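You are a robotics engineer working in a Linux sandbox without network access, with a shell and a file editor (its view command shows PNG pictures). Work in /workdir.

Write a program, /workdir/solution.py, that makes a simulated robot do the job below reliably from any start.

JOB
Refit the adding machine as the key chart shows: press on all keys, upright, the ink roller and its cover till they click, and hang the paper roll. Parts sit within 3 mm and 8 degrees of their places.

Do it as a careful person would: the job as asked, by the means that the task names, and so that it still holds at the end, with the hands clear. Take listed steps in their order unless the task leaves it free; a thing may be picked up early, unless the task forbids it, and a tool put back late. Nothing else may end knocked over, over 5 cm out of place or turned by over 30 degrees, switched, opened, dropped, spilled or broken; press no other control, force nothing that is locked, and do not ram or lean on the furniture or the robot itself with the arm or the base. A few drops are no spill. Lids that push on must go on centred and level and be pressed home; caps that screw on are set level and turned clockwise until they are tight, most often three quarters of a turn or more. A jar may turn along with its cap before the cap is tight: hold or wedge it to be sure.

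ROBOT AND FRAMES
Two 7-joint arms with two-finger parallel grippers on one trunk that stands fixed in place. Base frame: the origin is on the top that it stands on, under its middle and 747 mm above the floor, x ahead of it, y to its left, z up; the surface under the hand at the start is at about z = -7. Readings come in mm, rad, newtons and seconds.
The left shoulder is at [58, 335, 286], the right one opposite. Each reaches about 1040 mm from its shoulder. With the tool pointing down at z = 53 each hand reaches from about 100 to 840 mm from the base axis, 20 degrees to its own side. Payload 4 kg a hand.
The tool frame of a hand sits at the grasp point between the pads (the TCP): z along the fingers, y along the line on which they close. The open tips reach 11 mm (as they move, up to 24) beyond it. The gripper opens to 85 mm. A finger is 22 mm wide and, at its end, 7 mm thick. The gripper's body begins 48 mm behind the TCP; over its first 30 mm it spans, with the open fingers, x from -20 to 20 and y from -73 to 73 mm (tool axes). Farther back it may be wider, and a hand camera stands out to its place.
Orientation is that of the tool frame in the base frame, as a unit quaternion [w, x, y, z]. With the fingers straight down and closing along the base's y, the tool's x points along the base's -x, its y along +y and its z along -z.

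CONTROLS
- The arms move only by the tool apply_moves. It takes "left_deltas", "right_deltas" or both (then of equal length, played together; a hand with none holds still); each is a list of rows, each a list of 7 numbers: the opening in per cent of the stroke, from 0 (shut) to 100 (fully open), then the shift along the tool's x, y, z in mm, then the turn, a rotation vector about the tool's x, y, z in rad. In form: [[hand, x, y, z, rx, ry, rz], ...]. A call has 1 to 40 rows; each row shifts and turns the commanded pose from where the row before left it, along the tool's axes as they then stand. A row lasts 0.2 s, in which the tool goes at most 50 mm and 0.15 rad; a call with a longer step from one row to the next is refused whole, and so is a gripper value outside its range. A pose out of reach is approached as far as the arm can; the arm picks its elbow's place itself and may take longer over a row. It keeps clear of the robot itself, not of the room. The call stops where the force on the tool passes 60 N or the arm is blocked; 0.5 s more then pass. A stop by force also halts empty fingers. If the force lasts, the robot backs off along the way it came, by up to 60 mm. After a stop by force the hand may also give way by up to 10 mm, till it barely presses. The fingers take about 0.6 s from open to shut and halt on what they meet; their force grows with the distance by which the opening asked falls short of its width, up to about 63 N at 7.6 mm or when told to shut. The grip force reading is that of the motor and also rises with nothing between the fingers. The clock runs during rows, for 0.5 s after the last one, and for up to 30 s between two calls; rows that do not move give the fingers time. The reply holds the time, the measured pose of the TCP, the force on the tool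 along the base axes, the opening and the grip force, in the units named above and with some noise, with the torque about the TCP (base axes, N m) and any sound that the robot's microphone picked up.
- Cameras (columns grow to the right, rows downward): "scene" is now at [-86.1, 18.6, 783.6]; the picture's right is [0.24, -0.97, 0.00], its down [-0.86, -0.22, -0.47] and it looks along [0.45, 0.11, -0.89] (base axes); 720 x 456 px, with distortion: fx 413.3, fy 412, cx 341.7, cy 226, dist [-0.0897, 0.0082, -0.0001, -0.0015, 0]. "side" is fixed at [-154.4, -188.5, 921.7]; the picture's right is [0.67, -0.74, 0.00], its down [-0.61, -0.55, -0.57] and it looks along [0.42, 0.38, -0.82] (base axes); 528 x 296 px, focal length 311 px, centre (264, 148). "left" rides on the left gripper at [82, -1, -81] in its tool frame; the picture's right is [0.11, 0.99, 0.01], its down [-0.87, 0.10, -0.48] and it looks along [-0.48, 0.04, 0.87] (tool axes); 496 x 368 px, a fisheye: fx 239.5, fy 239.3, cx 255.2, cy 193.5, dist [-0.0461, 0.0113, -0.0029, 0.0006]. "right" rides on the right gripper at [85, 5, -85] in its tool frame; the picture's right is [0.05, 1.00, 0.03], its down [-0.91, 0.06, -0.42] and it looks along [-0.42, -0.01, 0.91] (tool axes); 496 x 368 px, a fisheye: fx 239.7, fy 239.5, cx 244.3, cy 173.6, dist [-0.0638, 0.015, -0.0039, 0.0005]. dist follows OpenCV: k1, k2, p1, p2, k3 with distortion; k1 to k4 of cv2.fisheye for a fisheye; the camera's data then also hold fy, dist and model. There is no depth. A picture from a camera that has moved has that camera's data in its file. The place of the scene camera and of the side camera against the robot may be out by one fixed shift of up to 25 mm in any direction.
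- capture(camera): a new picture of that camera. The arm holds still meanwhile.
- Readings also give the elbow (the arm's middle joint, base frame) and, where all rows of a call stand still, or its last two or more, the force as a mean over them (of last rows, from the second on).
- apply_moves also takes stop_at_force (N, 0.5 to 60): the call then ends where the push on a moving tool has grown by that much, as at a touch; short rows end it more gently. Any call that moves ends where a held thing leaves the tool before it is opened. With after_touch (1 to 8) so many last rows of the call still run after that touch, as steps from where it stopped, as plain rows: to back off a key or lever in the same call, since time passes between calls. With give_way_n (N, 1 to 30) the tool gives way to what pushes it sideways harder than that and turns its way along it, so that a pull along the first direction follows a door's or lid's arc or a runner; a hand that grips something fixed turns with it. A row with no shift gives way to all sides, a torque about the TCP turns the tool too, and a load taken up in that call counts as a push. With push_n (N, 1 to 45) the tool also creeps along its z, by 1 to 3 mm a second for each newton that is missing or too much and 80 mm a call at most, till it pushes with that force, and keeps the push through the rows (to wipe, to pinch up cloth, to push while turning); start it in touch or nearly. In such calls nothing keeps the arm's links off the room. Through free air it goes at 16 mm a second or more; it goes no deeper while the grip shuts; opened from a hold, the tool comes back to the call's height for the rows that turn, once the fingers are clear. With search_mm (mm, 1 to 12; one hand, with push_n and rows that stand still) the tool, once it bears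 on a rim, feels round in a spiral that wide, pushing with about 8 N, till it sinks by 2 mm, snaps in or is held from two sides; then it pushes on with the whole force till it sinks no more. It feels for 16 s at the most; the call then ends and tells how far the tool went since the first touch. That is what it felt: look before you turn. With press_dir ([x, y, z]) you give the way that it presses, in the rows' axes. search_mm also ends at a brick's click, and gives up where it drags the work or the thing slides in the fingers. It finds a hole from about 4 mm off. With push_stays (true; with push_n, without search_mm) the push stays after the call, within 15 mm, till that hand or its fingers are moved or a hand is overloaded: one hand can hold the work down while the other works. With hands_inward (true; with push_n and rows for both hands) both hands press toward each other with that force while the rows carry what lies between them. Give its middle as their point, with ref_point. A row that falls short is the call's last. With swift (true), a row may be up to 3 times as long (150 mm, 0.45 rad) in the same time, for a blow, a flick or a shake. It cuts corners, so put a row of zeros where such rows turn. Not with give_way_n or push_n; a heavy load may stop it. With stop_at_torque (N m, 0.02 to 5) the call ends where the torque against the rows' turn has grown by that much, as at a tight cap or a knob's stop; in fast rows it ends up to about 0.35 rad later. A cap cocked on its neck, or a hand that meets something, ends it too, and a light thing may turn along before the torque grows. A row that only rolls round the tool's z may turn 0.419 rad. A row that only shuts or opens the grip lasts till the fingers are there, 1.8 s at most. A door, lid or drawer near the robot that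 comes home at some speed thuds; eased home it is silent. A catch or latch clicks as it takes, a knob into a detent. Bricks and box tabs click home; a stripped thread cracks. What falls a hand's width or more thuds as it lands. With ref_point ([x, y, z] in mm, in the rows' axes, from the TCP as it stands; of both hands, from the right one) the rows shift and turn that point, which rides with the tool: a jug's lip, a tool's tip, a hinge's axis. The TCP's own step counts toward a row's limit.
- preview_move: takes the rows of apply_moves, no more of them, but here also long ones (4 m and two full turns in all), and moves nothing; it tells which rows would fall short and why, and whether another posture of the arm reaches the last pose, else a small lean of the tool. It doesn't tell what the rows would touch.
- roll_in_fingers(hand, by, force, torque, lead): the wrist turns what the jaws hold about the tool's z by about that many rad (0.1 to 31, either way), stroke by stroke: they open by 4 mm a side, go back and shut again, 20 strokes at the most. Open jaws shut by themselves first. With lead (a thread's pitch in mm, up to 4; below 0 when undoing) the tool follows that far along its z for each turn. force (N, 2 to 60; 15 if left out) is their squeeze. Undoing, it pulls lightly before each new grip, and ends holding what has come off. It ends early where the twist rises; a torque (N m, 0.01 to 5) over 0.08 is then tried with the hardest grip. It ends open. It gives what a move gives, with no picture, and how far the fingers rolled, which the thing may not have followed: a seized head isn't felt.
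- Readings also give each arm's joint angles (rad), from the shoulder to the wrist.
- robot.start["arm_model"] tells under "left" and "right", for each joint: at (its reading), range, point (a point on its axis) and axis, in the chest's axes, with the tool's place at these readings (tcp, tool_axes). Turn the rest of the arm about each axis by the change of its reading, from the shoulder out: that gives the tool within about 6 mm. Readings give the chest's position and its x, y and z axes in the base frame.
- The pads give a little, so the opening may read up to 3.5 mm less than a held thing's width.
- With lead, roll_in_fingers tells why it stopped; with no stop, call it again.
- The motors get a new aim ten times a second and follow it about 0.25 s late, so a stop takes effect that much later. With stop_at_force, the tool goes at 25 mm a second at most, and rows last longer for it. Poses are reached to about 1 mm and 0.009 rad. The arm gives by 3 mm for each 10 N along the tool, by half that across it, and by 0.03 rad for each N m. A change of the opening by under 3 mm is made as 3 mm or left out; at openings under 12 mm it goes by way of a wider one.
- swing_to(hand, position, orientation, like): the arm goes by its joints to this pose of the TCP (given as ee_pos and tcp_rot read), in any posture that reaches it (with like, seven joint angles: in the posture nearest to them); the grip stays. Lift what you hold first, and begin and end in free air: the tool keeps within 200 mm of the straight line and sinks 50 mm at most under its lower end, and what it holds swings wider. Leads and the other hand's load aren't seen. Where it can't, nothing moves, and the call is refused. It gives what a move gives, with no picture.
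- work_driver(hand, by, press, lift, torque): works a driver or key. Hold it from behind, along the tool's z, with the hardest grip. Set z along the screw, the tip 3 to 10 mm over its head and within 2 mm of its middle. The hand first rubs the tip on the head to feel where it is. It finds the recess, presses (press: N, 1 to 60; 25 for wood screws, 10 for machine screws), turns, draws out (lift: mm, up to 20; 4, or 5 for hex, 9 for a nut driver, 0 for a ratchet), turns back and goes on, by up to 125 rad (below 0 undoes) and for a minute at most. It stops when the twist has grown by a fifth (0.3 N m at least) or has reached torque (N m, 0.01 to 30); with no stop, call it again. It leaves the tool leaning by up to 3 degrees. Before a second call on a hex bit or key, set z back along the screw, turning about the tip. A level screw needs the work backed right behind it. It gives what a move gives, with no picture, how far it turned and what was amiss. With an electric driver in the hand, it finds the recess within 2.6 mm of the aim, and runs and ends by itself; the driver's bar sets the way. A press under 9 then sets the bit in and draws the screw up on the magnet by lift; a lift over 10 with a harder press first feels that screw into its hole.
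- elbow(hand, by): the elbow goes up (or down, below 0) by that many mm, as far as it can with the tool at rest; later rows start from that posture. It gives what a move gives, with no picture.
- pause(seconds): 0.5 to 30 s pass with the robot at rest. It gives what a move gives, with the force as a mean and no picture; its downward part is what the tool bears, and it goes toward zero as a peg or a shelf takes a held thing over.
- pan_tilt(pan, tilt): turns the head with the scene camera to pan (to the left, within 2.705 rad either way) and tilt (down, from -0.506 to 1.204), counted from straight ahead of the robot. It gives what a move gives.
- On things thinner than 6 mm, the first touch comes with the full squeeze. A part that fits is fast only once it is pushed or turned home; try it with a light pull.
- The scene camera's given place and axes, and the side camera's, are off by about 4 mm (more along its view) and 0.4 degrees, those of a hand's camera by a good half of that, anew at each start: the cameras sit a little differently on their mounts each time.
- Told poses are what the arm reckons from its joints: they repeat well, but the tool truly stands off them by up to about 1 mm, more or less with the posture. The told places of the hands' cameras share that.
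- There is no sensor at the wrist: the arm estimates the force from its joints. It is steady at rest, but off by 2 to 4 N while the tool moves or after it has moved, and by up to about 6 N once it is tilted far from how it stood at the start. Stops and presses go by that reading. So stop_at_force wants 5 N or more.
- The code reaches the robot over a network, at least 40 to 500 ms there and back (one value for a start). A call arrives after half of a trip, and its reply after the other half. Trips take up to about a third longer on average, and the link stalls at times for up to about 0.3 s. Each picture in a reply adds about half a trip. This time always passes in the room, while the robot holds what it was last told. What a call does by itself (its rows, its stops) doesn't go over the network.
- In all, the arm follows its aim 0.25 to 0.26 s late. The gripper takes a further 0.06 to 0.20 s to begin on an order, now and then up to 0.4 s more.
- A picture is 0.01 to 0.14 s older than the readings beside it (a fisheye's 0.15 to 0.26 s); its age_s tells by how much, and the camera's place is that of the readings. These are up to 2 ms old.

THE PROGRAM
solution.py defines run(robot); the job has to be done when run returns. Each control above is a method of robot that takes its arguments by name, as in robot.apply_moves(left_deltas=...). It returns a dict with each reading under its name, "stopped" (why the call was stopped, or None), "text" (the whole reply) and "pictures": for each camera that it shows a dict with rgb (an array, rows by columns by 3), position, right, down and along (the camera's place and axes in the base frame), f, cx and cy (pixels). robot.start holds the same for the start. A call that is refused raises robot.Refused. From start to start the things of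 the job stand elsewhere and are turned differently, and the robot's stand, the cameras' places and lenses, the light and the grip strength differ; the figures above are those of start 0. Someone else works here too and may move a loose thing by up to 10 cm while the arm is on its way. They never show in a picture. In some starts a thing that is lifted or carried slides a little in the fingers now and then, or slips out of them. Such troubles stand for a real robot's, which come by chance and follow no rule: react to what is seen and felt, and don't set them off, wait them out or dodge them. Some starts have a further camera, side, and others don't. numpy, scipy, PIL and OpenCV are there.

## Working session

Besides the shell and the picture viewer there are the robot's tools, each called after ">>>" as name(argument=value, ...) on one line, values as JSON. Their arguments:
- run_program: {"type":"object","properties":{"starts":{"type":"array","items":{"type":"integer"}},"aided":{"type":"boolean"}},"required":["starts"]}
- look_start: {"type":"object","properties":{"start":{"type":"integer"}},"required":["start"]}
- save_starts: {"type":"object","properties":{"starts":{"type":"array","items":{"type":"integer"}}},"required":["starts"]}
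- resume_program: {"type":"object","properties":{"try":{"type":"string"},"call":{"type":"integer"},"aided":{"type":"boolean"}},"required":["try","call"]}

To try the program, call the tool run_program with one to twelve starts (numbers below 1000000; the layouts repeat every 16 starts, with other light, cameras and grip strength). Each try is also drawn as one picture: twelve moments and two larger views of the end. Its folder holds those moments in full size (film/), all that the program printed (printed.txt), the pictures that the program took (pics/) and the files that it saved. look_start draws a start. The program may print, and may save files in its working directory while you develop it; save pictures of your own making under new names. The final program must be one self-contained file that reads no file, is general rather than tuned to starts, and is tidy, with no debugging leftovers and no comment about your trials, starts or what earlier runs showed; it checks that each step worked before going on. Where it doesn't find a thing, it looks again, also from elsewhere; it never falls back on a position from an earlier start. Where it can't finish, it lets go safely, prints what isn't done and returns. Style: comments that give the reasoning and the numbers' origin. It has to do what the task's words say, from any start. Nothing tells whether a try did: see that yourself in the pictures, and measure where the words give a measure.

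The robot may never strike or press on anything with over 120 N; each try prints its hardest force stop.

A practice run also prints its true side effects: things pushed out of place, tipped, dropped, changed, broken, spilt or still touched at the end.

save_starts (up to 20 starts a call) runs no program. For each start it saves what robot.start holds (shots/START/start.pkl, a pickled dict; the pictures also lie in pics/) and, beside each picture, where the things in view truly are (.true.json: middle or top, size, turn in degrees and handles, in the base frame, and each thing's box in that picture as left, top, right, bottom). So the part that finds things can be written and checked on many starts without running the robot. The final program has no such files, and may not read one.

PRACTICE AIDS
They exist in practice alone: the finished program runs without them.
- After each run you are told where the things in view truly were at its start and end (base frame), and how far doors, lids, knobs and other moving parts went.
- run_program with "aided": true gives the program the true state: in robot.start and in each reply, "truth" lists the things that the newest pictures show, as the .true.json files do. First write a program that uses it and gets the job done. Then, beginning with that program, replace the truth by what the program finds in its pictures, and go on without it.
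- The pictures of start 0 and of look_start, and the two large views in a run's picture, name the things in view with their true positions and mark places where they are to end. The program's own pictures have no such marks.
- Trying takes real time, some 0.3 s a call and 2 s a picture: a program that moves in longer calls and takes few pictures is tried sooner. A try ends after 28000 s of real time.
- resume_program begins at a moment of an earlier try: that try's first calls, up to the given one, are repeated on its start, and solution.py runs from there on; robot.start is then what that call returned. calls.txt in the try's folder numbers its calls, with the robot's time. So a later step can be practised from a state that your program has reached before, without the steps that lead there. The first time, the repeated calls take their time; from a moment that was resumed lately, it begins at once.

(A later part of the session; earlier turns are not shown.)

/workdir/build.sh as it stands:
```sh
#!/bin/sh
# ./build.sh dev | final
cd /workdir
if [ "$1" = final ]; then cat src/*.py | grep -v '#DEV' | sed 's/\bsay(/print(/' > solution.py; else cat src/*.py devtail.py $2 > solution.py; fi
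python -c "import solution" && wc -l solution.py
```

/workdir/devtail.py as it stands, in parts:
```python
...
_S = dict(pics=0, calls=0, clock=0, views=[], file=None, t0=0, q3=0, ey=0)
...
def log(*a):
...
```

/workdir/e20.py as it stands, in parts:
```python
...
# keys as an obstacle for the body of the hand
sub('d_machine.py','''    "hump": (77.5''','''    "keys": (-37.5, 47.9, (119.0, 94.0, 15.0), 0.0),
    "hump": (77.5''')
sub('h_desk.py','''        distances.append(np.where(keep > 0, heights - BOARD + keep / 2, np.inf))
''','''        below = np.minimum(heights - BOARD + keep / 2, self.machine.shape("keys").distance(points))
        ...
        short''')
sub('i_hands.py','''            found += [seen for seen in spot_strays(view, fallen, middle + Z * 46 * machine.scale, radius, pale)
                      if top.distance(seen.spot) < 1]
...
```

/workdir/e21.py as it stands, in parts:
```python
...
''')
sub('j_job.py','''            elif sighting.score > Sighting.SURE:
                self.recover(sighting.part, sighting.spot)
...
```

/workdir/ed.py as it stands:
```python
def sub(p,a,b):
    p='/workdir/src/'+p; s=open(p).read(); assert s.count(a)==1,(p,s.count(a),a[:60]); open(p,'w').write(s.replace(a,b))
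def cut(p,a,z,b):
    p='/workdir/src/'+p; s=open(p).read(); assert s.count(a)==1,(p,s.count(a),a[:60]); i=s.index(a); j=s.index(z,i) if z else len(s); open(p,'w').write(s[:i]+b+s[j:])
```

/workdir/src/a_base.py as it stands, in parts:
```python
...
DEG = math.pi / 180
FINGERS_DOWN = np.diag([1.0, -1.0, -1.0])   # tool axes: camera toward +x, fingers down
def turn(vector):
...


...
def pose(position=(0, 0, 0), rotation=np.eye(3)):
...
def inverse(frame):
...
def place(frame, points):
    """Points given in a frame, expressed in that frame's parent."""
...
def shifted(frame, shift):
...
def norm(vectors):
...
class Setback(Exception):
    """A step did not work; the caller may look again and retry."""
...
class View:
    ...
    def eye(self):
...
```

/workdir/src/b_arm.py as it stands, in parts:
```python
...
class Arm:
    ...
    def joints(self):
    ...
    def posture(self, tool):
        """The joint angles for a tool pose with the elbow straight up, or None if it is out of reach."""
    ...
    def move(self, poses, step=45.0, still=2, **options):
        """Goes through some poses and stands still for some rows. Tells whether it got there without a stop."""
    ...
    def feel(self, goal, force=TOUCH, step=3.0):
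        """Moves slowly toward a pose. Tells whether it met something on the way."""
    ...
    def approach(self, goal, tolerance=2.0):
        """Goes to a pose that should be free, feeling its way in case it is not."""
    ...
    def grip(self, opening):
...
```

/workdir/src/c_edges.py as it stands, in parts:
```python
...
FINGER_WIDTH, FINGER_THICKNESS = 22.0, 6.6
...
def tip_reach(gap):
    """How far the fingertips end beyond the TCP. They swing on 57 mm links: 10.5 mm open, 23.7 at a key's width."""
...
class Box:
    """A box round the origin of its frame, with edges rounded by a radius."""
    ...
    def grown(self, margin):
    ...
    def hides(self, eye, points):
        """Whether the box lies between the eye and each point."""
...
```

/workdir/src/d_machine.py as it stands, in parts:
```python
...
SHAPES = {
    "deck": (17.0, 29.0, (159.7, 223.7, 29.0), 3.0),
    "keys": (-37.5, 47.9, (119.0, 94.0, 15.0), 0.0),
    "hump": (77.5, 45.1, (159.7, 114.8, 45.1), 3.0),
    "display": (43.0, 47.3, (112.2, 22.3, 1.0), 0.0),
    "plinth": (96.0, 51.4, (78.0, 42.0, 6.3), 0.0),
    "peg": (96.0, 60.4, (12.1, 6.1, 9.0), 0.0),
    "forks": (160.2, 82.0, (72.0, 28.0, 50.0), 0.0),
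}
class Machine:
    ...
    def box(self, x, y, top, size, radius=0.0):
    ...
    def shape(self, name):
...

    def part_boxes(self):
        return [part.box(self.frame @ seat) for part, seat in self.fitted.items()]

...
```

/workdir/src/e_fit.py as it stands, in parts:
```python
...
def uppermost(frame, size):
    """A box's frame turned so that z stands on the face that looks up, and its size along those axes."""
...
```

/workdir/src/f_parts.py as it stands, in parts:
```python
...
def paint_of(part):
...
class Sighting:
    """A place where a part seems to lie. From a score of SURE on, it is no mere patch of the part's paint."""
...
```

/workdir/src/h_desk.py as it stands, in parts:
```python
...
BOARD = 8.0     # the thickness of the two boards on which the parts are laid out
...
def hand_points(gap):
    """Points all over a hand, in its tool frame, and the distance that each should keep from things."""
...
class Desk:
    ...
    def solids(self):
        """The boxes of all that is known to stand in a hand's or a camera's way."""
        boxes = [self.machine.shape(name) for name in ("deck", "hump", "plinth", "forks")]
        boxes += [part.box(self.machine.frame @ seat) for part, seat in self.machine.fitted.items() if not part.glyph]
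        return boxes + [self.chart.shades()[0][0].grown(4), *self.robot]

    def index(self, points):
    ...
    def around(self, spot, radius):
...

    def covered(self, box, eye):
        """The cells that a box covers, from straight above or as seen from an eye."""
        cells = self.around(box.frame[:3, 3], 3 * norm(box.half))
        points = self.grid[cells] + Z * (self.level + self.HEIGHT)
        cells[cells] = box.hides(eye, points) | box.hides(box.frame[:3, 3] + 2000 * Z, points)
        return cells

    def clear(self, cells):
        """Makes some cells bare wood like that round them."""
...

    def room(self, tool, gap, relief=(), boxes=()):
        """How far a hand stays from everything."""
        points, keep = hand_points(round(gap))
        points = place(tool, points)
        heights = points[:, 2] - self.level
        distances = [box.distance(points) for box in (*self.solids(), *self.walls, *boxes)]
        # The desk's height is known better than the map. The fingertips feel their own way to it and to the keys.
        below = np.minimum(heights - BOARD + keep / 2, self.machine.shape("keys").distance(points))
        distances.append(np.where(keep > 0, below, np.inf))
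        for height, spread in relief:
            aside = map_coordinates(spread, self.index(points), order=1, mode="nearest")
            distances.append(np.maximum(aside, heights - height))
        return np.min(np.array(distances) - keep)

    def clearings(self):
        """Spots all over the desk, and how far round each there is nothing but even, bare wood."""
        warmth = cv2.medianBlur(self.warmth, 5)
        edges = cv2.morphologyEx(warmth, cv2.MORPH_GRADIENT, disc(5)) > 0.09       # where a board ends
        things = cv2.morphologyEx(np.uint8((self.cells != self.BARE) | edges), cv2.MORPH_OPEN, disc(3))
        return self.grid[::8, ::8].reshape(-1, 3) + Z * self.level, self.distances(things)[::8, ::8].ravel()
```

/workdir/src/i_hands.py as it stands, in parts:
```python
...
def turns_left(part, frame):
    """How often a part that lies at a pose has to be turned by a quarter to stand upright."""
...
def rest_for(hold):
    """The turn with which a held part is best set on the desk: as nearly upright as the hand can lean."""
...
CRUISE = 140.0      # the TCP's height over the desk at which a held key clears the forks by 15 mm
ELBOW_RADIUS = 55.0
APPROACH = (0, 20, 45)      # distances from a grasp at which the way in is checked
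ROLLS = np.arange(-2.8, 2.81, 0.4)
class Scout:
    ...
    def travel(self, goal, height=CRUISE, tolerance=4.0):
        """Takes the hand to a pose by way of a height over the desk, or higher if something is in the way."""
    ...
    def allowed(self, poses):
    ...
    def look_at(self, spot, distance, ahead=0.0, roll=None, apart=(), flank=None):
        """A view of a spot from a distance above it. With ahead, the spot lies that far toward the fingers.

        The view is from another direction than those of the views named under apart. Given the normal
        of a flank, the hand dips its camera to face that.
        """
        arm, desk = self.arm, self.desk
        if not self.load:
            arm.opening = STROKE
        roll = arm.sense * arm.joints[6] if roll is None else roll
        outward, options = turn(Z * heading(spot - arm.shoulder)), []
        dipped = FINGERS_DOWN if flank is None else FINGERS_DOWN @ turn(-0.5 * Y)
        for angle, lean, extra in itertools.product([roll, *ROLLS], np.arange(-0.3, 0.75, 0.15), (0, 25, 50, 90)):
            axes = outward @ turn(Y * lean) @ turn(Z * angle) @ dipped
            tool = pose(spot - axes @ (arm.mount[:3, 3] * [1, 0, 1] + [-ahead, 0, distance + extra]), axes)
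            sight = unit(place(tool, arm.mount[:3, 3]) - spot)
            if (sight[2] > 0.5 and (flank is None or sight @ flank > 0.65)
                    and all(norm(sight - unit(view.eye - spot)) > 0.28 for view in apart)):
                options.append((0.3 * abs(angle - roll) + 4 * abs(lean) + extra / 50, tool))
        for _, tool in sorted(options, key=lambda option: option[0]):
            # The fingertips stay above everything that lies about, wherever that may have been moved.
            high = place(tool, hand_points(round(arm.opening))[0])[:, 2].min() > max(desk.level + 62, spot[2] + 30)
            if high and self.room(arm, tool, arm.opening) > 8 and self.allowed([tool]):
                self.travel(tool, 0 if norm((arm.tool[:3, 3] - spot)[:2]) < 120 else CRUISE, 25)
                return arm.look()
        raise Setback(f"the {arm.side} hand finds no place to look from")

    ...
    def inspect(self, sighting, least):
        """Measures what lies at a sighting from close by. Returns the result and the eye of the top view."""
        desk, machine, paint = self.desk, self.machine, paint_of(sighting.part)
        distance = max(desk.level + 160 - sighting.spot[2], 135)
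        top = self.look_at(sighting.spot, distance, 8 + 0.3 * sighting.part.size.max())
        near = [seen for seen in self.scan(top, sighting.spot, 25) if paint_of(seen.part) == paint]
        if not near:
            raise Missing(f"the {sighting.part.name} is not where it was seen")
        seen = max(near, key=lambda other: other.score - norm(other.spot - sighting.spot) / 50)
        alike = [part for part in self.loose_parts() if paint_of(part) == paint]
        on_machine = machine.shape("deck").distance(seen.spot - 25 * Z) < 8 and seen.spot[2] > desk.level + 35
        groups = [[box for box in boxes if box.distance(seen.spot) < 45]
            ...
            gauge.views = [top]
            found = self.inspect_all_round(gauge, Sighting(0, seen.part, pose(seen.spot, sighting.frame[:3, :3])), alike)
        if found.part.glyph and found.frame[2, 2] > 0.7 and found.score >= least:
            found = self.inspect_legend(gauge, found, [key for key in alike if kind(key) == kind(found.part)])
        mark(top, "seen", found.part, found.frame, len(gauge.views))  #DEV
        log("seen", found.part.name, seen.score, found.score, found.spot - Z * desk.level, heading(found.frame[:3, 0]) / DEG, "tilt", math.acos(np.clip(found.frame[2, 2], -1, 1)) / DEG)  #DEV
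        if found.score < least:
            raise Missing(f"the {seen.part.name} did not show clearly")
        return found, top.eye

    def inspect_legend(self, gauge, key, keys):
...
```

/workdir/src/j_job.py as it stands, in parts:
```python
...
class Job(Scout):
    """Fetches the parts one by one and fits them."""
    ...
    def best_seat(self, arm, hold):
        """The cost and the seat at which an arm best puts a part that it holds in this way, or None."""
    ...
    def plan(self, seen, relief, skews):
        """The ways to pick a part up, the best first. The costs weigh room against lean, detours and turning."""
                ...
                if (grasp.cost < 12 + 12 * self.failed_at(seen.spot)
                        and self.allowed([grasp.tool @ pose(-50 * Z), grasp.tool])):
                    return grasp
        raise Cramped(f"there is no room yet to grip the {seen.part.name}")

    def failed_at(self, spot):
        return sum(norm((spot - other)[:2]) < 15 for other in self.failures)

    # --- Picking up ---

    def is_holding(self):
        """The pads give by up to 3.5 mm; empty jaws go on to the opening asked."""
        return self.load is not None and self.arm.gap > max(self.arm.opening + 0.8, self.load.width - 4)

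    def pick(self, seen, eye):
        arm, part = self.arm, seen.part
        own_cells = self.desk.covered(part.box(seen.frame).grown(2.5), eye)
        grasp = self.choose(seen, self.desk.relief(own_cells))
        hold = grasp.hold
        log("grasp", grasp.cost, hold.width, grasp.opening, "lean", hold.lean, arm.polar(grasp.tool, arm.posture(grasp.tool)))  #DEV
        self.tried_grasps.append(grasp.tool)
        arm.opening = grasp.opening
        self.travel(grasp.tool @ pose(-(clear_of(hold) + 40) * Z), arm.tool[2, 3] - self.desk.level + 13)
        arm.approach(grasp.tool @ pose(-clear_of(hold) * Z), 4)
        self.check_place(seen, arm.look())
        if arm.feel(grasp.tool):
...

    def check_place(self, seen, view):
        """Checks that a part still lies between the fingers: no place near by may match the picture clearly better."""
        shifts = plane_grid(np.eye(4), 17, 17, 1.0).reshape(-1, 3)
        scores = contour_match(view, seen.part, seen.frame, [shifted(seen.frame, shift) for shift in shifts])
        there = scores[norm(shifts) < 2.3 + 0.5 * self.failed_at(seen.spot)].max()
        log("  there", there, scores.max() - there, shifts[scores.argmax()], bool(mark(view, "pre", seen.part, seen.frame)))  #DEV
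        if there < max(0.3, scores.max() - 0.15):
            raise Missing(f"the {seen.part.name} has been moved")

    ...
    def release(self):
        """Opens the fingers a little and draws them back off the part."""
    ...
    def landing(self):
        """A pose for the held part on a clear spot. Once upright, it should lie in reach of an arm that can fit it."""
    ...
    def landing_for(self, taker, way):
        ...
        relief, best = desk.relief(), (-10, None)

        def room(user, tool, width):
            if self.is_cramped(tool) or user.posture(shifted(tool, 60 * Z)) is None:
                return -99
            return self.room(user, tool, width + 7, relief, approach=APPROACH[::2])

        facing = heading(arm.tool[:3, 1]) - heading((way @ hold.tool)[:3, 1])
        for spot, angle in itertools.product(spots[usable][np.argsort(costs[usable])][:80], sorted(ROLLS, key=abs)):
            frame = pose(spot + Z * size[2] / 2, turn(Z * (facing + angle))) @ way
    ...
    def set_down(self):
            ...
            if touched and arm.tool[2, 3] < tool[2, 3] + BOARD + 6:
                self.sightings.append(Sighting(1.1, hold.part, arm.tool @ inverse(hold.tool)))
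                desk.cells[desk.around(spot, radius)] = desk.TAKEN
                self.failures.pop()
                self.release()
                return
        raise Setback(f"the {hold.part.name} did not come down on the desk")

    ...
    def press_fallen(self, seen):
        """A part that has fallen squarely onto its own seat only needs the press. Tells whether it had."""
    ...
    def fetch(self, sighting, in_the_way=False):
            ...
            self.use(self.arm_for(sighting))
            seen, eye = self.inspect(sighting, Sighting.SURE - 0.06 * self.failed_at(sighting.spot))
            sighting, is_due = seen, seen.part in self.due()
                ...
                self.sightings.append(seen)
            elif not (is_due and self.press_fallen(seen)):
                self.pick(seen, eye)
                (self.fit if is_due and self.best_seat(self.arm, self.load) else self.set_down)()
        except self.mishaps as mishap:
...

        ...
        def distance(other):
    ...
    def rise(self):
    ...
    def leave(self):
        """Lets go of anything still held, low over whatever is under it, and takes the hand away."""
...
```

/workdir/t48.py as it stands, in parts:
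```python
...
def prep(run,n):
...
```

View /workdir/v/m.png

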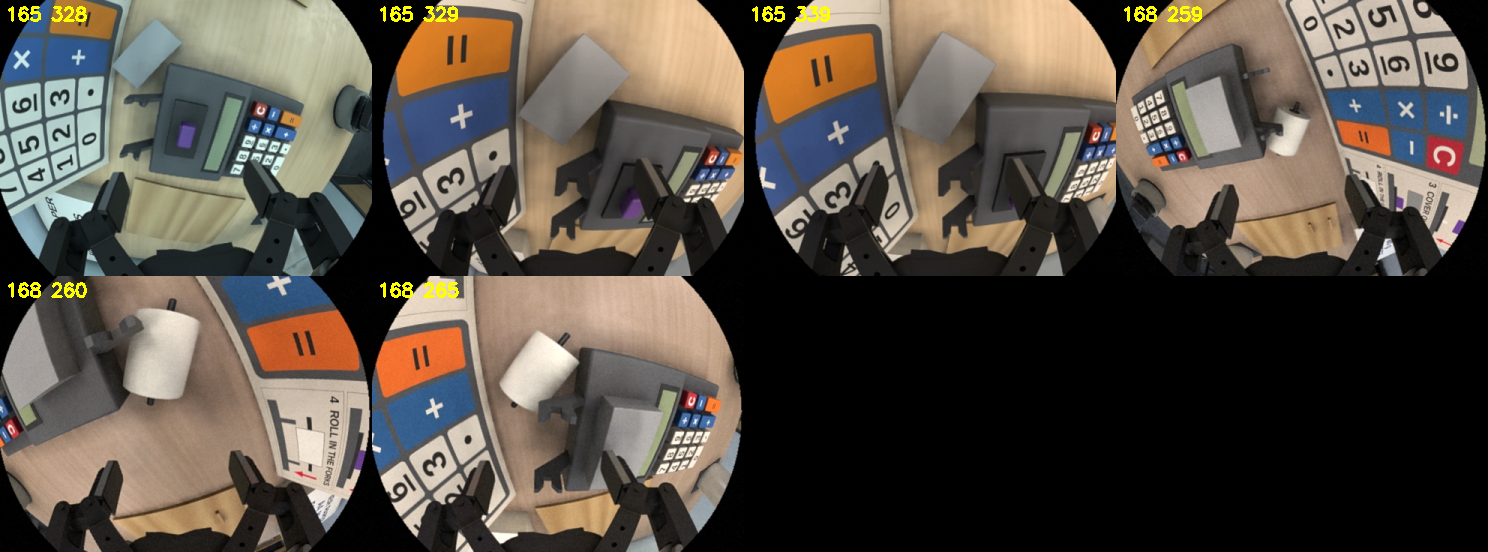

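```bash
cd /workdir && sed -n '/^class Box/,/^def hand_boxes/p' src/c_edges.py | head -90; grep -B8 -A8 "no free spot" runs/020_start165/log.txt | grep -v "ways\|confirmed" | cut -c1-130
```

```text
class Box:
    """A box round the origin of its frame, with edges rounded by a radius."""

    def __init__(self, frame, size, radius=0.0):
        self.frame, self.half, self.radius = frame, np.asarray(size, float) / 2, radius

    def grown(self, margin):
        return Box(self.frame, 2 * (self.half + margin))

    def corners(self):
        return place(self.frame, self.half * list(itertools.product((-1, 1), repeat=3)))

    def distance(self, points):
        """Signed distance of points from the surface, below 0 inside."""
        excess = np.abs(place(inverse(self.frame), points)) - self.half + self.radius
        return norm(np.maximum(excess, 0)) + np.minimum(excess.max(-1), 0) - self.radius

    def hides(self, eye, points):
        """Whether the box lies between the eye and each point."""
        back = inverse(self.frame)
        start = place(back, eye)
        way = place(back, points) - start + 1e-9
        low, high = (-self.half - start) / way, (self.half - start) / way
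        enter, leave = np.minimum(low, high).max(-1), np.maximum(low, high).min(-1)
        return (enter < leave) & (enter < 1) & (leave > 0)

    def outline(self, eye, spacing, foot=True):
        """Points on the silhouette seen from the eye, and its outward normals there."""
        eye = place(inverse(self.frame), eye)
        core = self.half - self.radius
        points, normals = [np.zeros((0, 3))], [np.zeros((0, 3))]
        for along, (i, j) in enumerate([(1, 2), (0, 2), (0, 1)]):
            for a, b in itertools.product((-1, 1), repeat=2):
                # An edge is on the silhouette where just one of its two faces looks at the eye.
                if (a * eye[i] > self.half[i]) == (b * eye[j] > self.half[j]) or (j == 2 and b < 0 and not foot):
                    continue
                count = max(2, round(2 * core[along] / spacing))
                edge = np.zeros((count, 3))
                edge[:, along] = core[along] * ((2 * np.arange(count) + 1) / count - 1) * 0.9
                edge[:, i], edge[:, j] = a * core[i], b * core[j]
                normal = unit(np.cross(np.eye(3)[along], edge[0] - eye))
                normal *= np.sign(a * normal[i] + b * normal[j])
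                points.append(edge + self.radius * normal)
                normals.append(np.tile(normal, (count, 1)))
        return place(self.frame, np.vstack(points)), np.vstack(normals) @ self.frame[:3, :3].T

    def rim(self, eye, spacing):
        """Points round the top face, and the normals that lead away from it in the picture."""
        eye = place(inverse(self.frame), eye)
        # On a rounded edge the shade changes most half way round the rounding.
        half = self.half - self.radius * (1 - math.sqrt(0.5))
        points, normals = [], []
        for (along, across), sign in itertools.product([(0, 1), (1, 0)], (-1, 1)):
            count = max(2, round(2 * half[along] / spacing))
            edge = np.tile(half * [sign, sign, 1], (count, 1))
            edge[:, along] = (half[along] - 1.2) * ((2 * np.arange(count) + 1) / count - 1)
            normal = unit(np.cross(np.eye(3)[along], edge[0] - eye))
            points.append(edge)
            normals.append(np.tile(normal * np.sign(sign * normal[across]), (count, 1)))
        return place(self.frame, np.vstack(points)), np.vstack(normals) @ self.frame[:3, :3].T


def spanning(frame, xs, ys, zs):
    """The box between two values along each axis of a frame."""
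    ends = np.array([xs, ys, zs], float)
    return Box(frame @ pose(ends.mean(1)), np.ptp(ends, axis=1))


def hand_boxes(tool, gap):
1788 c1004 p168   gap 19.10 19.34 46.10 [-0.11  0.2  -0.2 ]
1807 c1013 p169 set down 4 True [-0.44 -0.57  7.09] [411.   337.     8.63] 1
1843 c1035 p174 seen 4 0.47 1.00 [410.16 336.3   16.39] -108.96 tilt 90.00
1843 c1035 p174 grasp 8.60 19.34 28.34 lean -0.61 [  0.07 344.83  39.37  -0.59  -0.17   1.86]
1878 c1047 p175   there 0.89 0.00 [ 1. -1.  0.] True
1886 c1052 p175   gap 19.10 19.34 46.00 [-0.2   0.12  0.35]
1887 c1053 p175 SETBACK there is no free spot for the 4 [404.4 353.2  69.8] 19.10 
1910 c1062 p176 set down 4 True [-1.2   0.07 -1.31] [379.   -79.     6.59] 0
1932 c1075 p178 seen 1 0.92 0.97 [268.06 -14.8    6.99] -125.89 tilt 0.00
1932 c1075 p178 grasp 0.72 19.34 28.34 lean 0 [  0.99 377.76  32.79   0.     0.    -0.04]
1939 c1079 p179   there 0.76 0.00 [0. 0. 0.] True
1945 c1082 p179   gap 19.10 19.34 39.70 [-0.    0.17  0.29]
1950 c1086 p180   hold 0.00 [ 0.75 -1.5   0.  ] True
1950 c1086 p180   track 0.82 [-0.12  0.41  0.01] 0.23
1955 c1089 p181   hold 0.00 [ 0.75 -1.5   0.  ] True
```

```bash
cd /workdir && cat > e22.py <<'E'
from ed import *
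sub('d_machine.py','"forks": (160.2, 82.0, (72.0, 28.0, 50.0), 0.0),','"forks": (152.0, 82.0, (72.0, 44.0, 37.0), 0.0),')
sub('d_machine.py','''    def part_boxes(self):''','''    def forks(self):
        y, top, (width, *size), _ = SHAPES["forks"]
        return [self.box(side * (width / 2 - 3), y, top, (7.0, *size)) for side in (-1, 1)]

    def part_boxes(self):''')
sub('h_desk.py','''for name in ("deck", "hump", "plinth", "forks")]''','''for name in ("deck", "hump", "plinth")] + self.machine.forks()''')
cut('h_desk.py','    def room(self, tool','    def clearings','''    def clearance(self, points, relief=(), boxes=()):
        """How far each of some points stays from everything."""
        boxes = (*self.solids(), self.machine.shape("forks"), *self.walls, *boxes)
        distances = [box.distance(points) for box in boxes]
        for height, spread in relief:
            aside = map_coordinates(spread, self.index(points), order=1, mode="nearest")
            distances.append(np.maximum(aside, points[:, 2] - self.level - height))
        return np.min(distances, 0)

    def room(self, tool, gap, relief=(), boxes=()):
        """How far a hand stays from everything."""
        points, keep = hand_points(round(gap))
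        points = place(tool, points)
        # The desk's height is known better than the map. The fingertips feel their own way to it and to the keys.
        below = np.minimum(points[:, 2] - self.level - BOARD + keep / 2, self.machine.shape("keys").distance(points))
        return np.min(np.minimum(self.clearance(points, relief, boxes), np.where(keep > 0, below, np.inf)) - keep)

''')
# landing: spread the candidates
sub('j_job.py','''        for spot, angle in itertools.product(spots[usable][np.argsort(costs[usable])][:80], sorted(ROLLS, key=abs)):''',
'''        ranked = spots[usable][np.argsort(costs[usable])]
        for spot, angle in itertools.product([*ranked[:50], *ranked[50:400:6]], sorted(ROLLS, key=abs)):''')
# a part stood on end
sub('j_job.py','''                self.sightings.append(Sighting(1.1, hold.part, arm.tool @ inverse(hold.tool)))
                desk.cells[desk.around(spot, radius)] = desk.TAKEN
                self.failures.pop()
                self.release()
                return
''','''                frame = arm.tool @ inverse(hold.tool)
                self.sightings.append(Sighting(1.1, hold.part, frame))
                desk.cells[desk.covered(hold.part.box(frame))] = desk.TAKEN
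                self.failures.pop()
                self.release()
                self.rise()
                return
''')
sub('h_desk.py','''    def covered(self, box, eye):
        """The cells that a box covers, from straight above or as seen from an eye."""''','''    def covered(self, box, eyes=()):
        """The cells that a box covers, from straight above or as seen from some eyes."""''')
sub('h_desk.py','''box.hides(eye, points) | box.hides(box.frame[:3, 3] + 2000 * Z, points)''','''np.any([box.hides(eye, points) for eye in (box.frame[:3, 3] + 2000 * Z, *eyes)], 0)''')
sub('i_hands.py','''Returns the result and the eye of the top view."""
        desk, machine, paint = self.desk, self.machine, paint_of(sighting.part)
''','''Returns the result and its cells in the map."""
        desk, machine, paint = self.desk, self.machine, paint_of(sighting.part)
        if uppermost(sighting.frame, sighting.part.size)[1][2] > HOVER:
            # The hand has just stood this part on end, and would brush it when looking from close by.
            return sighting, desk.covered(sighting.part.box(sighting.frame).grown(2.5))
''')
sub('i_hands.py','''        return found, top.eye
''','''        return found, desk.covered(found.part.box(found.frame).grown(2.5), [top.eye])
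''')
sub('i_hands.py','max(desk.level + 62, spot[2] + 30)','max(desk.level + HOVER, spot[2] + 30)')
sub('i_hands.py','''ELBOW_RADIUS = 55.0
''','''HOVER = 62.0        # the least height of the fingertips when looking: above the paper roll on its board
ELBOW_RADIUS = 55.0
''')
sub('j_job.py','''    def pick(self, seen, eye):''','''    def pick(self, seen, own_cells):''')
sub('j_job.py','''        own_cells = self.desk.covered(part.box(seen.frame).grown(2.5), eye)
''','')
sub('j_job.py','''    def check_place(self''','''    def drag(self, seen, own_cells):
        """Draws a part 30 mm clear of what it lies against, with the shut fingertips on its top."""
        arm, desk, part = self.arm, self.desk, seen.part
        lying, size = uppermost(seen.frame, part.size)
        relief, options = desk.relief(own_cells), []
        rim = Box(lying, size).rim(seen.spot + 500 * Z, 4)[0] * [1, 1, 0]
        outline = np.vstack([rim + Z * (desk.level + height) for height in (10, 60)])       # the forks overhang
        for bearing, lean, quarter in itertools.product(np.arange(12) * 30 * DEG, (0, 0.35, 0.7), range(4)):
            ahead = turn(Z * bearing)[:, 0]
            axes = turn(Z * bearing) @ turn(Y * lean) @ turn(Z * quarter * math.pi / 2) @ FINGERS_DOWN
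            # The roll turns under the fingertips, and they overtake it by half of their way.
            touch = place(lying, Z * size[2] / 2) - 7 * isinstance(part, Roll) * ahead
            tool = pose(touch + Z * FINGER_WIDTH / 2 * math.sin(lean), axes) @ pose(-Z * tip_reach(0))
            if min(self.room(arm, shifted(tool, way * ahead), 0, approach=APPROACH) for way in (0, 30)) > 3:
                gain = sum(min(desk.clearance(outline + way * ahead, relief).min(), 16) for way in (8, 30))
                options.append((gain - 10 * lean - abs(arm.posture(tool)[6] - arm.joints[6]), tool, ahead))
        for _, tool, ahead in sorted(options, key=lambda option: -option[0])[:6]:
            if self.allowed([tool @ pose(-50 * Z), tool]):
                log("drag", part.name, _, ahead, tool[:3, 2])  #DEV
                arm.opening = 0.0
                self.travel(tool @ pose(-50 * Z))
                arm.approach(tool @ pose(-8 * Z))
                if arm.feel(tool @ pose(10 * Z), step=2):
                    arm.move([shifted(arm.tool, -2.5 * Z)])     # a push of about 8 N, as the arm gives
                    arm.feel(shifted(arm.tool, 30 * ahead - 2 * Z), 15)
                    log("  dragged", arm.tool[:3, 3] - tool[:3, 3], arm.force)  #DEV
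                arm.move([arm.tool @ pose(-10 * Z)], step=10)
                self.rise()
                seen = Sighting(1.1, part, shifted(seen.frame, 20 * ahead))
                break
        self.sightings.append(seen)

    def check_place(self''')
sub('j_job.py','''            seen, eye = self.inspect(''','''            seen, own_cells = self.inspect(''')
sub('j_job.py','''            elif not (is_due and self.press_fallen(seen)):
                self.pick(seen, eye)
''','''            elif self.is_cornered(seen):
                self.failures.append(seen.spot)
                self.drag(seen, own_cells)
            elif not (is_due and self.press_fallen(seen)):
                self.pick(seen, own_cells)
''')
sub('j_job.py','''    # --- Picking up ---
''','''    def is_cornered(self, seen):
        """Whether two more tries have failed on a part that lies on the desk within a finger's width of a fixture."""
        return (self.failed_at(seen.spot) in (2, 4) and seen.spot[2] < self.desk.level + 35
                and self.desk.clearance(seen.spot[None])[0] < norm(seen.part.size) / 2 + FINGER_WIDTH)

    # --- Picking up ---
''')
E
python e22.py && grep -n "def rows" -A12 src/b_arm.py | head -3
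```

```text
119:    def rows(self, poses, step=45.0):
120-        """Rows for apply_moves through some poses. They count from the measured pose, so errors do not add up."""
121-        rows, at = [], self.tool
```

```bash
cd /workdir && cat > e23.py <<'E'
from ed import *
sub('j_job.py','''                    arm.move([shifted(arm.tool, -2.5 * Z)])     # a push of about 8 N, as the arm gives
                    arm.feel(shifted(arm.tool, 30 * ahead - 2 * Z), 15)
''','''                    arm.move([shifted(arm.tool, -3 * Z)])       # the arm gives that much at 10 N
                    arm.feel(shifted(arm.tool, 30 * ahead), 15)
''')
sub('j_job.py','''                arm.move([arm.tool @ pose(-10 * Z)], step=10)
''','')
E
python e23.py && cat > x_corner.py <<'E'


_rng=np.random.default_rng(); _done=set(); _bring=Job.bring; _work=Job.work; _want=[]
def bring(self):
    arm,hold=self.arm,self.load; part=hold.part
    if part not in _done:
        _done.add(part)
        for _ in range(50):
            goal=self.machine.frame@self.best_seat(arm,hold)[1]@hold.tool
            goal=pose(place(self.machine.frame,[_rng.uniform(-1,1)*(55 if part.glyph else 115),_rng.uniform(140 if part.glyph else 90,190),CRUISE]),turn(Z*_rng.uniform(-.8,.8))@goal[:3,:3])
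            if self.room(arm,goal,60)>0: break
        self.travel(goal); o=arm.opening; arm.grip(hold.width+8)
        log('DROP',part.name,arm.tool[:3,3],place(inverse(self.machine.frame),arm.tool[:3,3])); arm.grip(o)
        raise Setback('dropped')
    return _bring(self)
def work(self):
    for name in ('clear','equals','cover','paper roll'):
        _want[:]=[self.parts[name]]; self.failures.clear(); t=_S['clock']
        Job.due=lambda s:[p for p in _want if p not in s.machine.fitted and _S['clock']<t+800] or ([] if _S['clock']<t+800 else (_ for _ in ()).throw(KeyError()))
        try: _work(self)
        except KeyError:
            if self.is_holding(): self.leave()
        log('RESULT',name,self.parts[name] in self.machine.fitted,_S['clock']-t)
Job.bring=bring; Job.work=work
E
./build.sh dev x_corner.py
```

```text
2513 solution.py
```

>>> run_program(starts=[172,173,174,175,176,178], aided=true)

```text
start 172: the program ran to its end; ended at 567 s after 345 calls; force stops 0; side effects: none; picture: runs/021_start172/film.png
truly, at the start (base frame, mm): adding machine middle [300.0, 67.0, 30.0], turned 62.0 degrees; paper roll middle [352.0, -199.0, 22.0], turned 84.0 degrees; seven keycap middle [420.0, 455.0, 7.0], turned 161.0 degrees; eight keycap middle [279.0, 306.0, 7.0], turned 9.0 degrees; nine keycap middle [228.0, 358.0, 7.0], turned -143.0 degrees; divide keycap middle [137.0, 393.0, -1.0], turned -88.0 degrees; clear keycap middle [254.0, -157.0, 7.0], turned -68.0 degrees; four keycap middle [326.0, 422.0, 7.0], turned -100.0 degrees; five keycap middle [149.0, -188.0, -1.0], turned -31.0 degrees; six keycap middle [408.0, 318.0, 7.0], turned 15.0 degrees; times keycap middle [159.0, 482.0, -1.0], turned 47.0 degrees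; minus keycap middle [224.0, 287.0, 7.0], turned 87.0 degrees; one keycap middle [205.0, 485.0, -1.0], turned 125.0 degrees; two keycap middle [147.0, -243.0, -1.0], turned 84.0 degrees; three keycap middle [267.0, 379.0, 7.0], turned -145.0 degrees; plus keycap middle [262.0, -117.0, -1.0], turned 83.0 degrees
truly, at the end (base frame, mm): adding machine middle [300.0, 67.0, 30.0], turned 62.0 degrees; paper roll middle [352.0, -199.0, 22.0], turned 84.0 degrees; seven keycap middle [420.0, 455.0, 7.0], turned 161.0 degrees; eight keycap middle [279.0, 306.0, 7.0], turned 9.0 degrees; nine keycap middle [228.0, 358.0, 7.0], turned -143.0 degrees; divide keycap middle [137.0, 393.0, -1.0], turned -88.0 degrees; clear keycap middle [354.0, 91.0, 29.0], turned 62.0 degrees; four keycap middle [326.0, 422.0, 7.0], turned -100.0 degrees; five keycap middle [149.0, -188.0, -1.0], turned -31.0 degrees; six keycap middle [408.0, 318.0, 7.0], turned 15.0 degrees; times keycap middle [159.0, 482.0, -1.0], turned 47.0 degrees; minus keycap middle [224.0, 287.0, 7.0], turned 87.0 degrees; one keycap middle [205.0, 485.0, -1.0], turned 125.0 degrees; two keycap middle [147.0, -243.0, -1.0], turned 84.0 degrees; three keycap middle [267.0, 379.0, 7.0], turned -145.0 degrees; plus keycap middle [262.0, -117.0, -1.0], turned 83.0 degrees
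Stopped: the equals could not be set down.
Not fitted: 0, 1, 2, 3, 4, 5, 6, 7, 8, 9, point, plus, minus, times, divide, equals, ink roller, cover, paper roll.

start 173: the program ran to its end; ended at 2393 s after 1398 calls; force stops 0; side effects: none; picture: runs/021_start173/film.png
truly, at the start (base frame, mm): adding machine middle [335.0, 70.0, 35.0], turned -95.0 degrees; paper roll middle [400.0, -254.0, 25.0], turned 84.0 degrees; seven keycap middle [356.0, 281.0, 9.0], turned -98.0 degrees; eight keycap middle [227.0, 400.0, 1.0], turned -147.0 degrees; nine keycap middle [245.0, 265.0, 7.0], turned -38.0 degrees; divide keycap middle [353.0, 224.0, 9.0], turned 3.0 degrees; clear keycap middle [471.0, 313.0, 9.0], turned -28.0 degrees; four keycap middle [322.0, 401.0, 9.0], turned -44.0 degrees; five keycap middle [288.0, -302.0, 9.0], turned 134.0 degrees; six keycap middle [307.0, 243.0, 9.0], turned -78.0 degrees; times keycap middle [240.0, 207.0, 5.0], turned -144.0 degrees; minus keycap middle [188.0, -305.0, 1.0], turned 91.0 degrees; one keycap middle [149.0, 231.0, 1.0], turned 105.0 degrees; two keycap middle [146.0, -323.0, 1.0], turned -35.0 degrees; three keycap middle [311.0, 288.0, 9.0], turned -70.0 degrees; plus keycap middle [212.0, -204.0, 9.0], turned -59.0 degrees
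truly, at the end (base frame, mm): adding machine middle [335.0, 71.0, 35.0], turned -95.0 degrees; paper roll middle [456.0, 61.0, 64.0], turned 85.0 degrees; seven keycap middle [356.0, 281.0, 9.0], turned -98.0 degrees; eight keycap middle [227.0, 400.0, 1.0], turned -147.0 degrees; nine keycap middle [245.0, 265.0, 7.0], turned -38.0 degrees; divide keycap middle [353.0, 224.0, 9.0], turned 3.0 degrees; clear keycap middle [449.0, 71.0, 1.0], turned 158.0 degrees; four keycap middle [322.0, 401.0, 9.0], turned -44.0 degrees; five keycap middle [288.0, -302.0, 9.0], turned 134.0 degrees; six keycap middle [307.0, 243.0, 9.0], turned -78.0 degrees; times keycap middle [240.0, 207.0, 5.0], turned -144.0 degrees; minus keycap middle [188.0, -305.0, 1.0], turned 91.0 degrees; one keycap middle [149.0, 231.0, 1.0], turned 105.0 degrees; two keycap middle [146.0, -323.0, 1.0], turned -35.0 degrees; three keycap middle [311.0, 288.0, 9.0], turned -70.0 degrees; plus keycap middle [212.0, -204.0, 9.0], turned -59.0 degrees
Not fitted: 0, 1, 2, 3, 4, 5, 6, 7, 8, 9, point, plus, minus, times, divide, clear, ink roller, cover.

start 174: the program ran to its end; ended at 2956 s after 1562 calls; force stops 0; side effects: none; picture: runs/021_start174/film.png
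truly, at the start (base frame, mm): adding machine middle [334.0, 55.0, 35.0], turned -100.0 degrees; paper roll middle [371.0, -257.0, 26.0], turned 90.0 degrees; seven keycap middle [320.0, 318.0, 11.0], turned -92.0 degrees; eight keycap middle [172.0, 267.0, 3.0], turned 156.0 degrees; nine keycap middle [290.0, 200.0, 11.0], turned -16.0 degrees; divide keycap middle [250.0, 316.0, 11.0], turned -41.0 degrees; clear keycap middle [271.0, 267.0, 11.0], turned 125.0 degrees; four keycap middle [293.0, 386.0, 11.0], turned -103.0 degrees; five keycap middle [150.0, -366.0, 3.0], turned 169.0 degrees; six keycap middle [414.0, 310.0, 11.0], turned -155.0 degrees; times keycap middle [156.0, 348.0, 3.0], turned -176.0 degrees; minus keycap middle [161.0, -260.0, 3.0], turned -12.0 degrees; one keycap middle [361.0, 291.0, 11.0], turned 143.0 degrees; two keycap middle [244.0, 380.0, 11.0], turned 51.0 degrees; three keycap middle [263.0, -321.0, 11.0], turned -25.0 degrees; plus keycap middle [221.0, -216.0, 11.0], turned -87.0 degrees
truly, at the end (base frame, mm): adding machine middle [334.0, 55.0, 35.0], turned -100.0 degrees; paper roll middle [408.0, 113.0, 63.0], turned 56.0 degrees; seven keycap middle [320.0, 318.0, 11.0], turned -92.0 degrees; eight keycap middle [172.0, 267.0, 3.0], turned 156.0 degrees; nine keycap middle [290.0, 200.0, 11.0], turned -16.0 degrees; divide keycap middle [250.0, 316.0, 11.0], turned -41.0 degrees; clear keycap middle [289.0, 13.0, 34.0], turned -100.0 degrees; four keycap middle [293.0, 386.0, 11.0], turned -103.0 degrees; five keycap middle [150.0, -366.0, 3.0], turned 169.0 degrees; six keycap middle [414.0, 310.0, 11.0], turned -155.0 degrees; times keycap middle [156.0, 348.0, 3.0], turned -176.0 degrees; minus keycap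 middle [161.0, -260.0, 3.0], turned -12.0 degrees; one keycap middle [361.0, 291.0, 11.0], turned 143.0 degrees; two keycap middle [244.0, 380.0, 11.0], turned 51.0 degrees; three keycap middle [263.0, -321.0, 11.0], turned -25.0 degrees; plus keycap middle [221.0, -216.0, 11.0], turned -87.0 degrees
Not fitted: 0, 1, 2, 3, 4, 5, 6, 7, 8, 9, point, plus, minus, times, divide, equals, ink roller, cover, paper roll.

start 175: the program ran to its end; ended at 1581 s after 912 calls; force stops 0; side effects: none; picture: runs/021_start175/film.png
truly, at the start (base frame, mm): adding machine middle [356.0, 70.0, 36.0], turned -98.0 degrees; paper roll middle [427.0, -244.0, 26.0], turned 86.0 degrees; seven keycap middle [240.0, -275.0, 10.0], turned -79.0 degrees; eight keycap middle [268.0, 381.0, 1.0], turned -28.0 degrees; nine keycap middle [485.0, 200.0, 9.0], turned -27.0 degrees; divide keycap middle [170.0, 251.0, 1.0], turned 172.0 degrees; clear keycap middle [387.0, 373.0, 9.0], turned -81.0 degrees; four keycap middle [506.0, 372.0, 9.0], turned -24.0 degrees; five keycap middle [332.0, 218.0, 9.0], turned 69.0 degrees; six keycap middle [193.0, 296.0, 1.0], turned -75.0 degrees; times keycap middle [350.0, 347.0, 9.0], turned 35.0 degrees; minus keycap middle [324.0, -267.0, 10.0], turned 8.0 degrees; one keycap middle [325.0, 390.0, 9.0], turned 72.0 degrees; two keycap middle [165.0, -352.0, 1.0], turned -113.0 degrees; three keycap middle [419.0, 400.0, 9.0], turned -150.0 degrees; plus keycap middle [272.0, -173.0, 10.0], turned -1.0 degrees
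truly, at the end (base frame, mm): adding machine middle [356.0, 70.0, 36.0], turned -98.0 degrees; paper roll middle [481.0, 53.0, 66.0], turned -98.0 degrees; seven keycap middle [240.0, -275.0, 10.0], turned -79.0 degrees; eight keycap middle [268.0, 381.0, 1.0], turned -28.0 degrees; nine keycap middle [485.0, 200.0, 9.0], turned -27.0 degrees; divide keycap middle [170.0, 251.0, 1.0], turned 172.0 degrees; clear keycap middle [309.0, 24.0, 35.0], turned -98.0 degrees; four keycap middle [506.0, 372.0, 9.0], turned -24.0 degrees; five keycap middle [332.0, 218.0, 9.0], turned 69.0 degrees; six keycap middle [193.0, 296.0, 1.0], turned -75.0 degrees; times keycap middle [350.0, 347.0, 9.0], turned 35.0 degrees; minus keycap middle [324.0, -267.0, 10.0], turned 8.0 degrees; one keycap middle [325.0, 390.0, 9.0], turned 72.0 degrees; two keycap middle [165.0, -352.0, 1.0], turned -113.0 degrees; three keycap middle [419.0, 400.0, 9.0], turned -150.0 degrees; plus keycap middle [272.0, -173.0, 10.0], turned -1.0 degrees
Not fitted: 0, 1, 2, 3, 4, 5, 6, 7, 8, 9, point, plus, minus, times, divide, ink roller, cover.

start 176: the program ran to its end; ended at 2821 s after 1435 calls; force stops 0; side effects: none; picture: runs/021_start176/film.png
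truly, at the start (base frame, mm): adding machine middle [323.0, 135.0, 34.0], turned -141.0 degrees; paper roll middle [419.0, -117.0, 24.0], turned 82.0 degrees; seven keycap middle [381.0, 437.0, 9.0], turned 175.0 degrees; eight keycap middle [166.0, 446.0, 0.0], turned -132.0 degrees; nine keycap middle [282.0, 348.0, 9.0], turned -67.0 degrees; divide keycap middle [295.0, 423.0, 9.0], turned -65.0 degrees; clear keycap middle [182.0, 372.0, 0.0], turned -63.0 degrees; four keycap middle [232.0, 440.0, 0.0], turned 97.0 degrees; five keycap middle [162.0, -116.0, 0.0], turned -4.0 degrees; six keycap middle [360.0, 379.0, 9.0], turned 167.0 degrees; times keycap middle [230.0, -216.0, 8.0], turned 133.0 degrees; minus keycap middle [356.0, 479.0, 9.0], turned -160.0 degrees; one keycap middle [228.0, 379.0, 0.0], turned -23.0 degrees; two keycap middle [148.0, -175.0, 0.0], turned 46.0 degrees; three keycap middle [470.0, 349.0, 9.0], turned -22.0 degrees; plus keycap middle [501.0, 497.0, 9.0], turned 141.0 degrees
truly, at the end (base frame, mm): adding machine middle [326.0, 126.0, 34.0], turned -137.0 degrees; paper roll middle [396.0, 62.0, 64.0], turned -112.0 degrees; seven keycap middle [381.0, 437.0, 9.0], turned 175.0 degrees; eight keycap middle [166.0, 446.0, 0.0], turned -132.0 degrees; nine keycap middle [282.0, 348.0, 9.0], turned -67.0 degrees; divide keycap middle [295.0, 423.0, 9.0], turned -65.0 degrees; clear keycap middle [263.0, 121.0, 32.0], turned -137.0 degrees; four keycap middle [232.0, 440.0, 0.0], turned 97.0 degrees; five keycap middle [162.0, -116.0, 0.0], turned -4.0 degrees; six keycap middle [360.0, 379.0, 9.0], turned 167.0 degrees; times keycap middle [230.0, -216.0, 8.0], turned 133.0 degrees; minus keycap middle [356.0, 479.0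, 9.0], turned -160.0 degrees; one keycap middle [228.0, 379.0, 0.0], turned -23.0 degrees; two keycap middle [148.0, -175.0, 0.0], turned 46.0 degrees; three keycap middle [470.0, 349.0, 9.0], turned -22.0 degrees; plus keycap middle [501.0, 497.0, 9.0], turned 141.0 degrees
Not fitted: 0, 1, 2, 3, 4, 5, 6, 7, 8, 9, point, plus, minus, times, divide, ink roller, cover, paper roll.

start 178: the program ran to its end; ended at 2591 s after 1407 calls; force stops 0; side effects: none; picture: runs/021_start178/film.png
truly, at the start (base frame, mm): adding machine middle [365.0, 98.0, 31.0], turned -91.0 degrees; paper roll middle [434.0, -232.0, 22.0], turned 90.0 degrees; seven keycap middle [308.0, -343.0, 7.0], turned 11.0 degrees; eight keycap middle [463.0, 240.0, 8.0], turned 157.0 degrees; nine keycap middle [316.0, 348.0, 8.0], turned -172.0 degrees; divide keycap middle [156.0, 410.0, 0.0], turned 69.0 degrees; clear keycap middle [161.0, 269.0, 0.0], turned 102.0 degrees; four keycap middle [331.0, 307.0, 8.0], turned -146.0 degrees; five keycap middle [205.0, -193.0, 0.0], turned -162.0 degrees; six keycap middle [211.0, 279.0, 0.0], turned 46.0 degrees; times keycap middle [196.0, 338.0, 0.0], turned 33.0 degrees; minus keycap middle [174.0, -243.0, 0.0], turned -98.0 degrees; one keycap middle [152.0, 318.0, 0.0], turned -146.0 degrees; two keycap middle [281.0, 270.0, 8.0], turned -180.0 degrees; three keycap middle [258.0, 467.0, 6.0], turned 48.0 degrees; plus keycap middle [327.0, -203.0, 7.0], turned -177.0 degrees
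truly, at the end (base frame, mm): adding machine middle [365.0, 98.0, 31.0], turned -91.0 degrees; paper roll middle [490.0, 209.0, 15.0], turned 21.0 degrees; seven keycap middle [308.0, -343.0, 7.0], turned 11.0 degrees; eight keycap middle [453.0, 266.0, 8.0], turned 161.0 degrees; nine keycap middle [316.0, 348.0, 8.0], turned -172.0 degrees; divide keycap middle [156.0, 410.0, 0.0], turned 69.0 degrees; clear keycap middle [329.0, 52.0, 30.0], turned -91.0 degrees; four keycap middle [331.0, 307.0, 8.0], turned -146.0 degrees; five keycap middle [205.0, -193.0, 0.0], turned -162.0 degrees; six keycap middle [211.0, 279.0, 0.0], turned 46.0 degrees; times keycap middle [196.0, 338.0, 0.0], turned 33.0 degrees; minus keycap middle [174.0, -243.0, 0.0], turned -98.0 degrees; one keycap middle [152.0, 318.0, 0.0], turned -146.0 degrees; two keycap middle [281.0, 270.0, 8.0], turned -180.0 degrees; three keycap middle [258.0, 467.0, 6.0], turned 48.0 degrees; plus keycap middle [327.0, -203.0, 7.0], turned -177.0 degrees
Not fitted: 0, 1, 2, 3, 4, 5, 6, 7, 8, 9, point, plus, minus, times, divide, equals, ink roller, cover, paper roll.
```

```bash
cd /workdir; for d in runs/021_*; do echo $d $(grep RESULT $d/log.txt | cut -d' ' -f5- | tr '\n' ';'); done; grep -h -A1 " drag " runs/021_*/log.txt | cut -c1-120 | head -20; grep -E "seen|grasp|set down|SETBACK" runs/021_start172/log.txt | tail -7 | cut -c1-130
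```

```text
runs/021_start172 clear True 117.50;
runs/021_start173 clear False 628.80;equals True 457.50;cover False 800.40;paper roll True 309.60;
runs/021_start174 clear True 709.10;equals False 700.40;cover False 813.20;paper roll False 535.20;
runs/021_start175 clear True 271.50;equals True 131.90;cover False 821.10;paper roll True 161.10;
runs/021_start176 clear True 514.40;equals True 489.90;cover False 827.30;paper roll False 773.60;
runs/021_start178 clear True 362.70;equals False 639.40;cover False 823.40;paper roll False 577.00;
1037 c626 p169 drag equals 21.68 [-0.87 -0.5   0.  ] [ 0.3   0.17 -0.94]
1056 c635 p169   dragged [-22.74 -13.78  -1.99] [ 0.5 -0.2  4.3]
--
431 c236 p52 drag clear 24.53 [-0.5   0.87  0.  ] [ 0.17 -0.3  -0.94]
452 c242 p52   dragged [-14.14  25.43  -3.74] [ 2.1 -0.5 -0.2]
515 c321 p63 grasp 10.30 40.88 49.88 lean -0.61 [  1.   326.91  20.19   0.6    0.12  -1.37]
547 c338 p64 SETBACK there is no free spot for the equals [235.5 -54.1  51.2] 40.80 
549 c339 p64 SETBACK2 there is no free spot for the equals 40.80 
549 c339 p64 SETBACK2 there is no free spot for the equals 40.80 
549 c339 p64 SETBACK2 there is no free spot for the equals 40.80 
    raise Setback(f"the {part.name} could not be set down")
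<run_path>.Setback: the equals could not be set down
```

```bash
cd /workdir; for r in 173 174 175 176 178; do echo == $r; sed -n '/DROP cover/,/RESULT cover/p' runs/021_start$r/log.txt | grep -E "SETBACK|seen c|grasp|set down|landed" | grep -v "not where it was" | cut -d' ' -f3- | cut -c1-90 | head -7; done
```

```text
== 173
== 174
== 175
== 176
== 178
```

```bash
cd /workdir && cat > t66.py <<'E'
from t48 import *
run,n=sys.argv[1].split(':'); n=int(n); job,seen,vs=prep(run,n)
own=job.desk.covered(seen.part.box(seen.frame).grown(2.5),[vs[0].eye]); G=job.plan(seen,job.desk.relief(own),[0])
for g in G[:4]:
    h=g.hold; way=pose(rotation=rest_for(h)); size=np.abs(way[:3,:3]@h.part.size); t=way@h.tool
    fr=pose([400,-300,job.desk.level+size[2]/2])@way; pts,keep=hand_points(round(h.span+7)); P=place(fr@h.tool,pts)
    print('%.1f'%g.cost,'%.2f'%h.lean,h.width,turns_left(h.part,way),t[:3,2],'floor %.1f'%np.where(keep>0,P[:,2]-job.desk.level-BOARD-keep/2,99).min())
job.load=h=G[0].hold; job.desk.clear(own); way=pose(rotation=rest_for(h))
for r in (280,330,380,430,480,530):
    fr=pose(job.arm.shoulder*[1,1,0]+r*turn(Z*.5)[:,0]+Z*(job.desk.level+7))
    print(r,''.join('x' if all(job.arm.posture(T) is not None for T in (t,shifted(t,60*Z),t@pose(-45*Z))) else '.' for t in [fr@pose(rotation=turn(Z*a))@way@h.tool for a in np.arange(0,6.28,.1)]))
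try: print(job.landing())
except Setback as e: print(e)
E
python t66.py 021_start172:63
```

```text
10.3 -0.61 40.741685167300794 1 [-0.   -0.82 -0.57] floor 12.1
12.0 0.00 17.593000413152616 2 [ 0. -0. -1.] floor 26.2
12.5 0.00 40.741685167300794 2 [ 0. -0. -1.] floor 27.0
13.0 -0.25 17.593000413152616 2 [-0.   -0.25 -0.97] floor 23.4
280 ...............................................................
330 ...............................................................
380 xxxxxx...............................xxxxxxxx...............xxx
430 xxxxxxxx..........................xxxxxxxxxx..................x
480 .xxxxxxxxx......................xxxxxxxxxx.....................
530 ..xxxxxxxxx....................xxxxxxxxx.......................
there is no free spot for the equals
```

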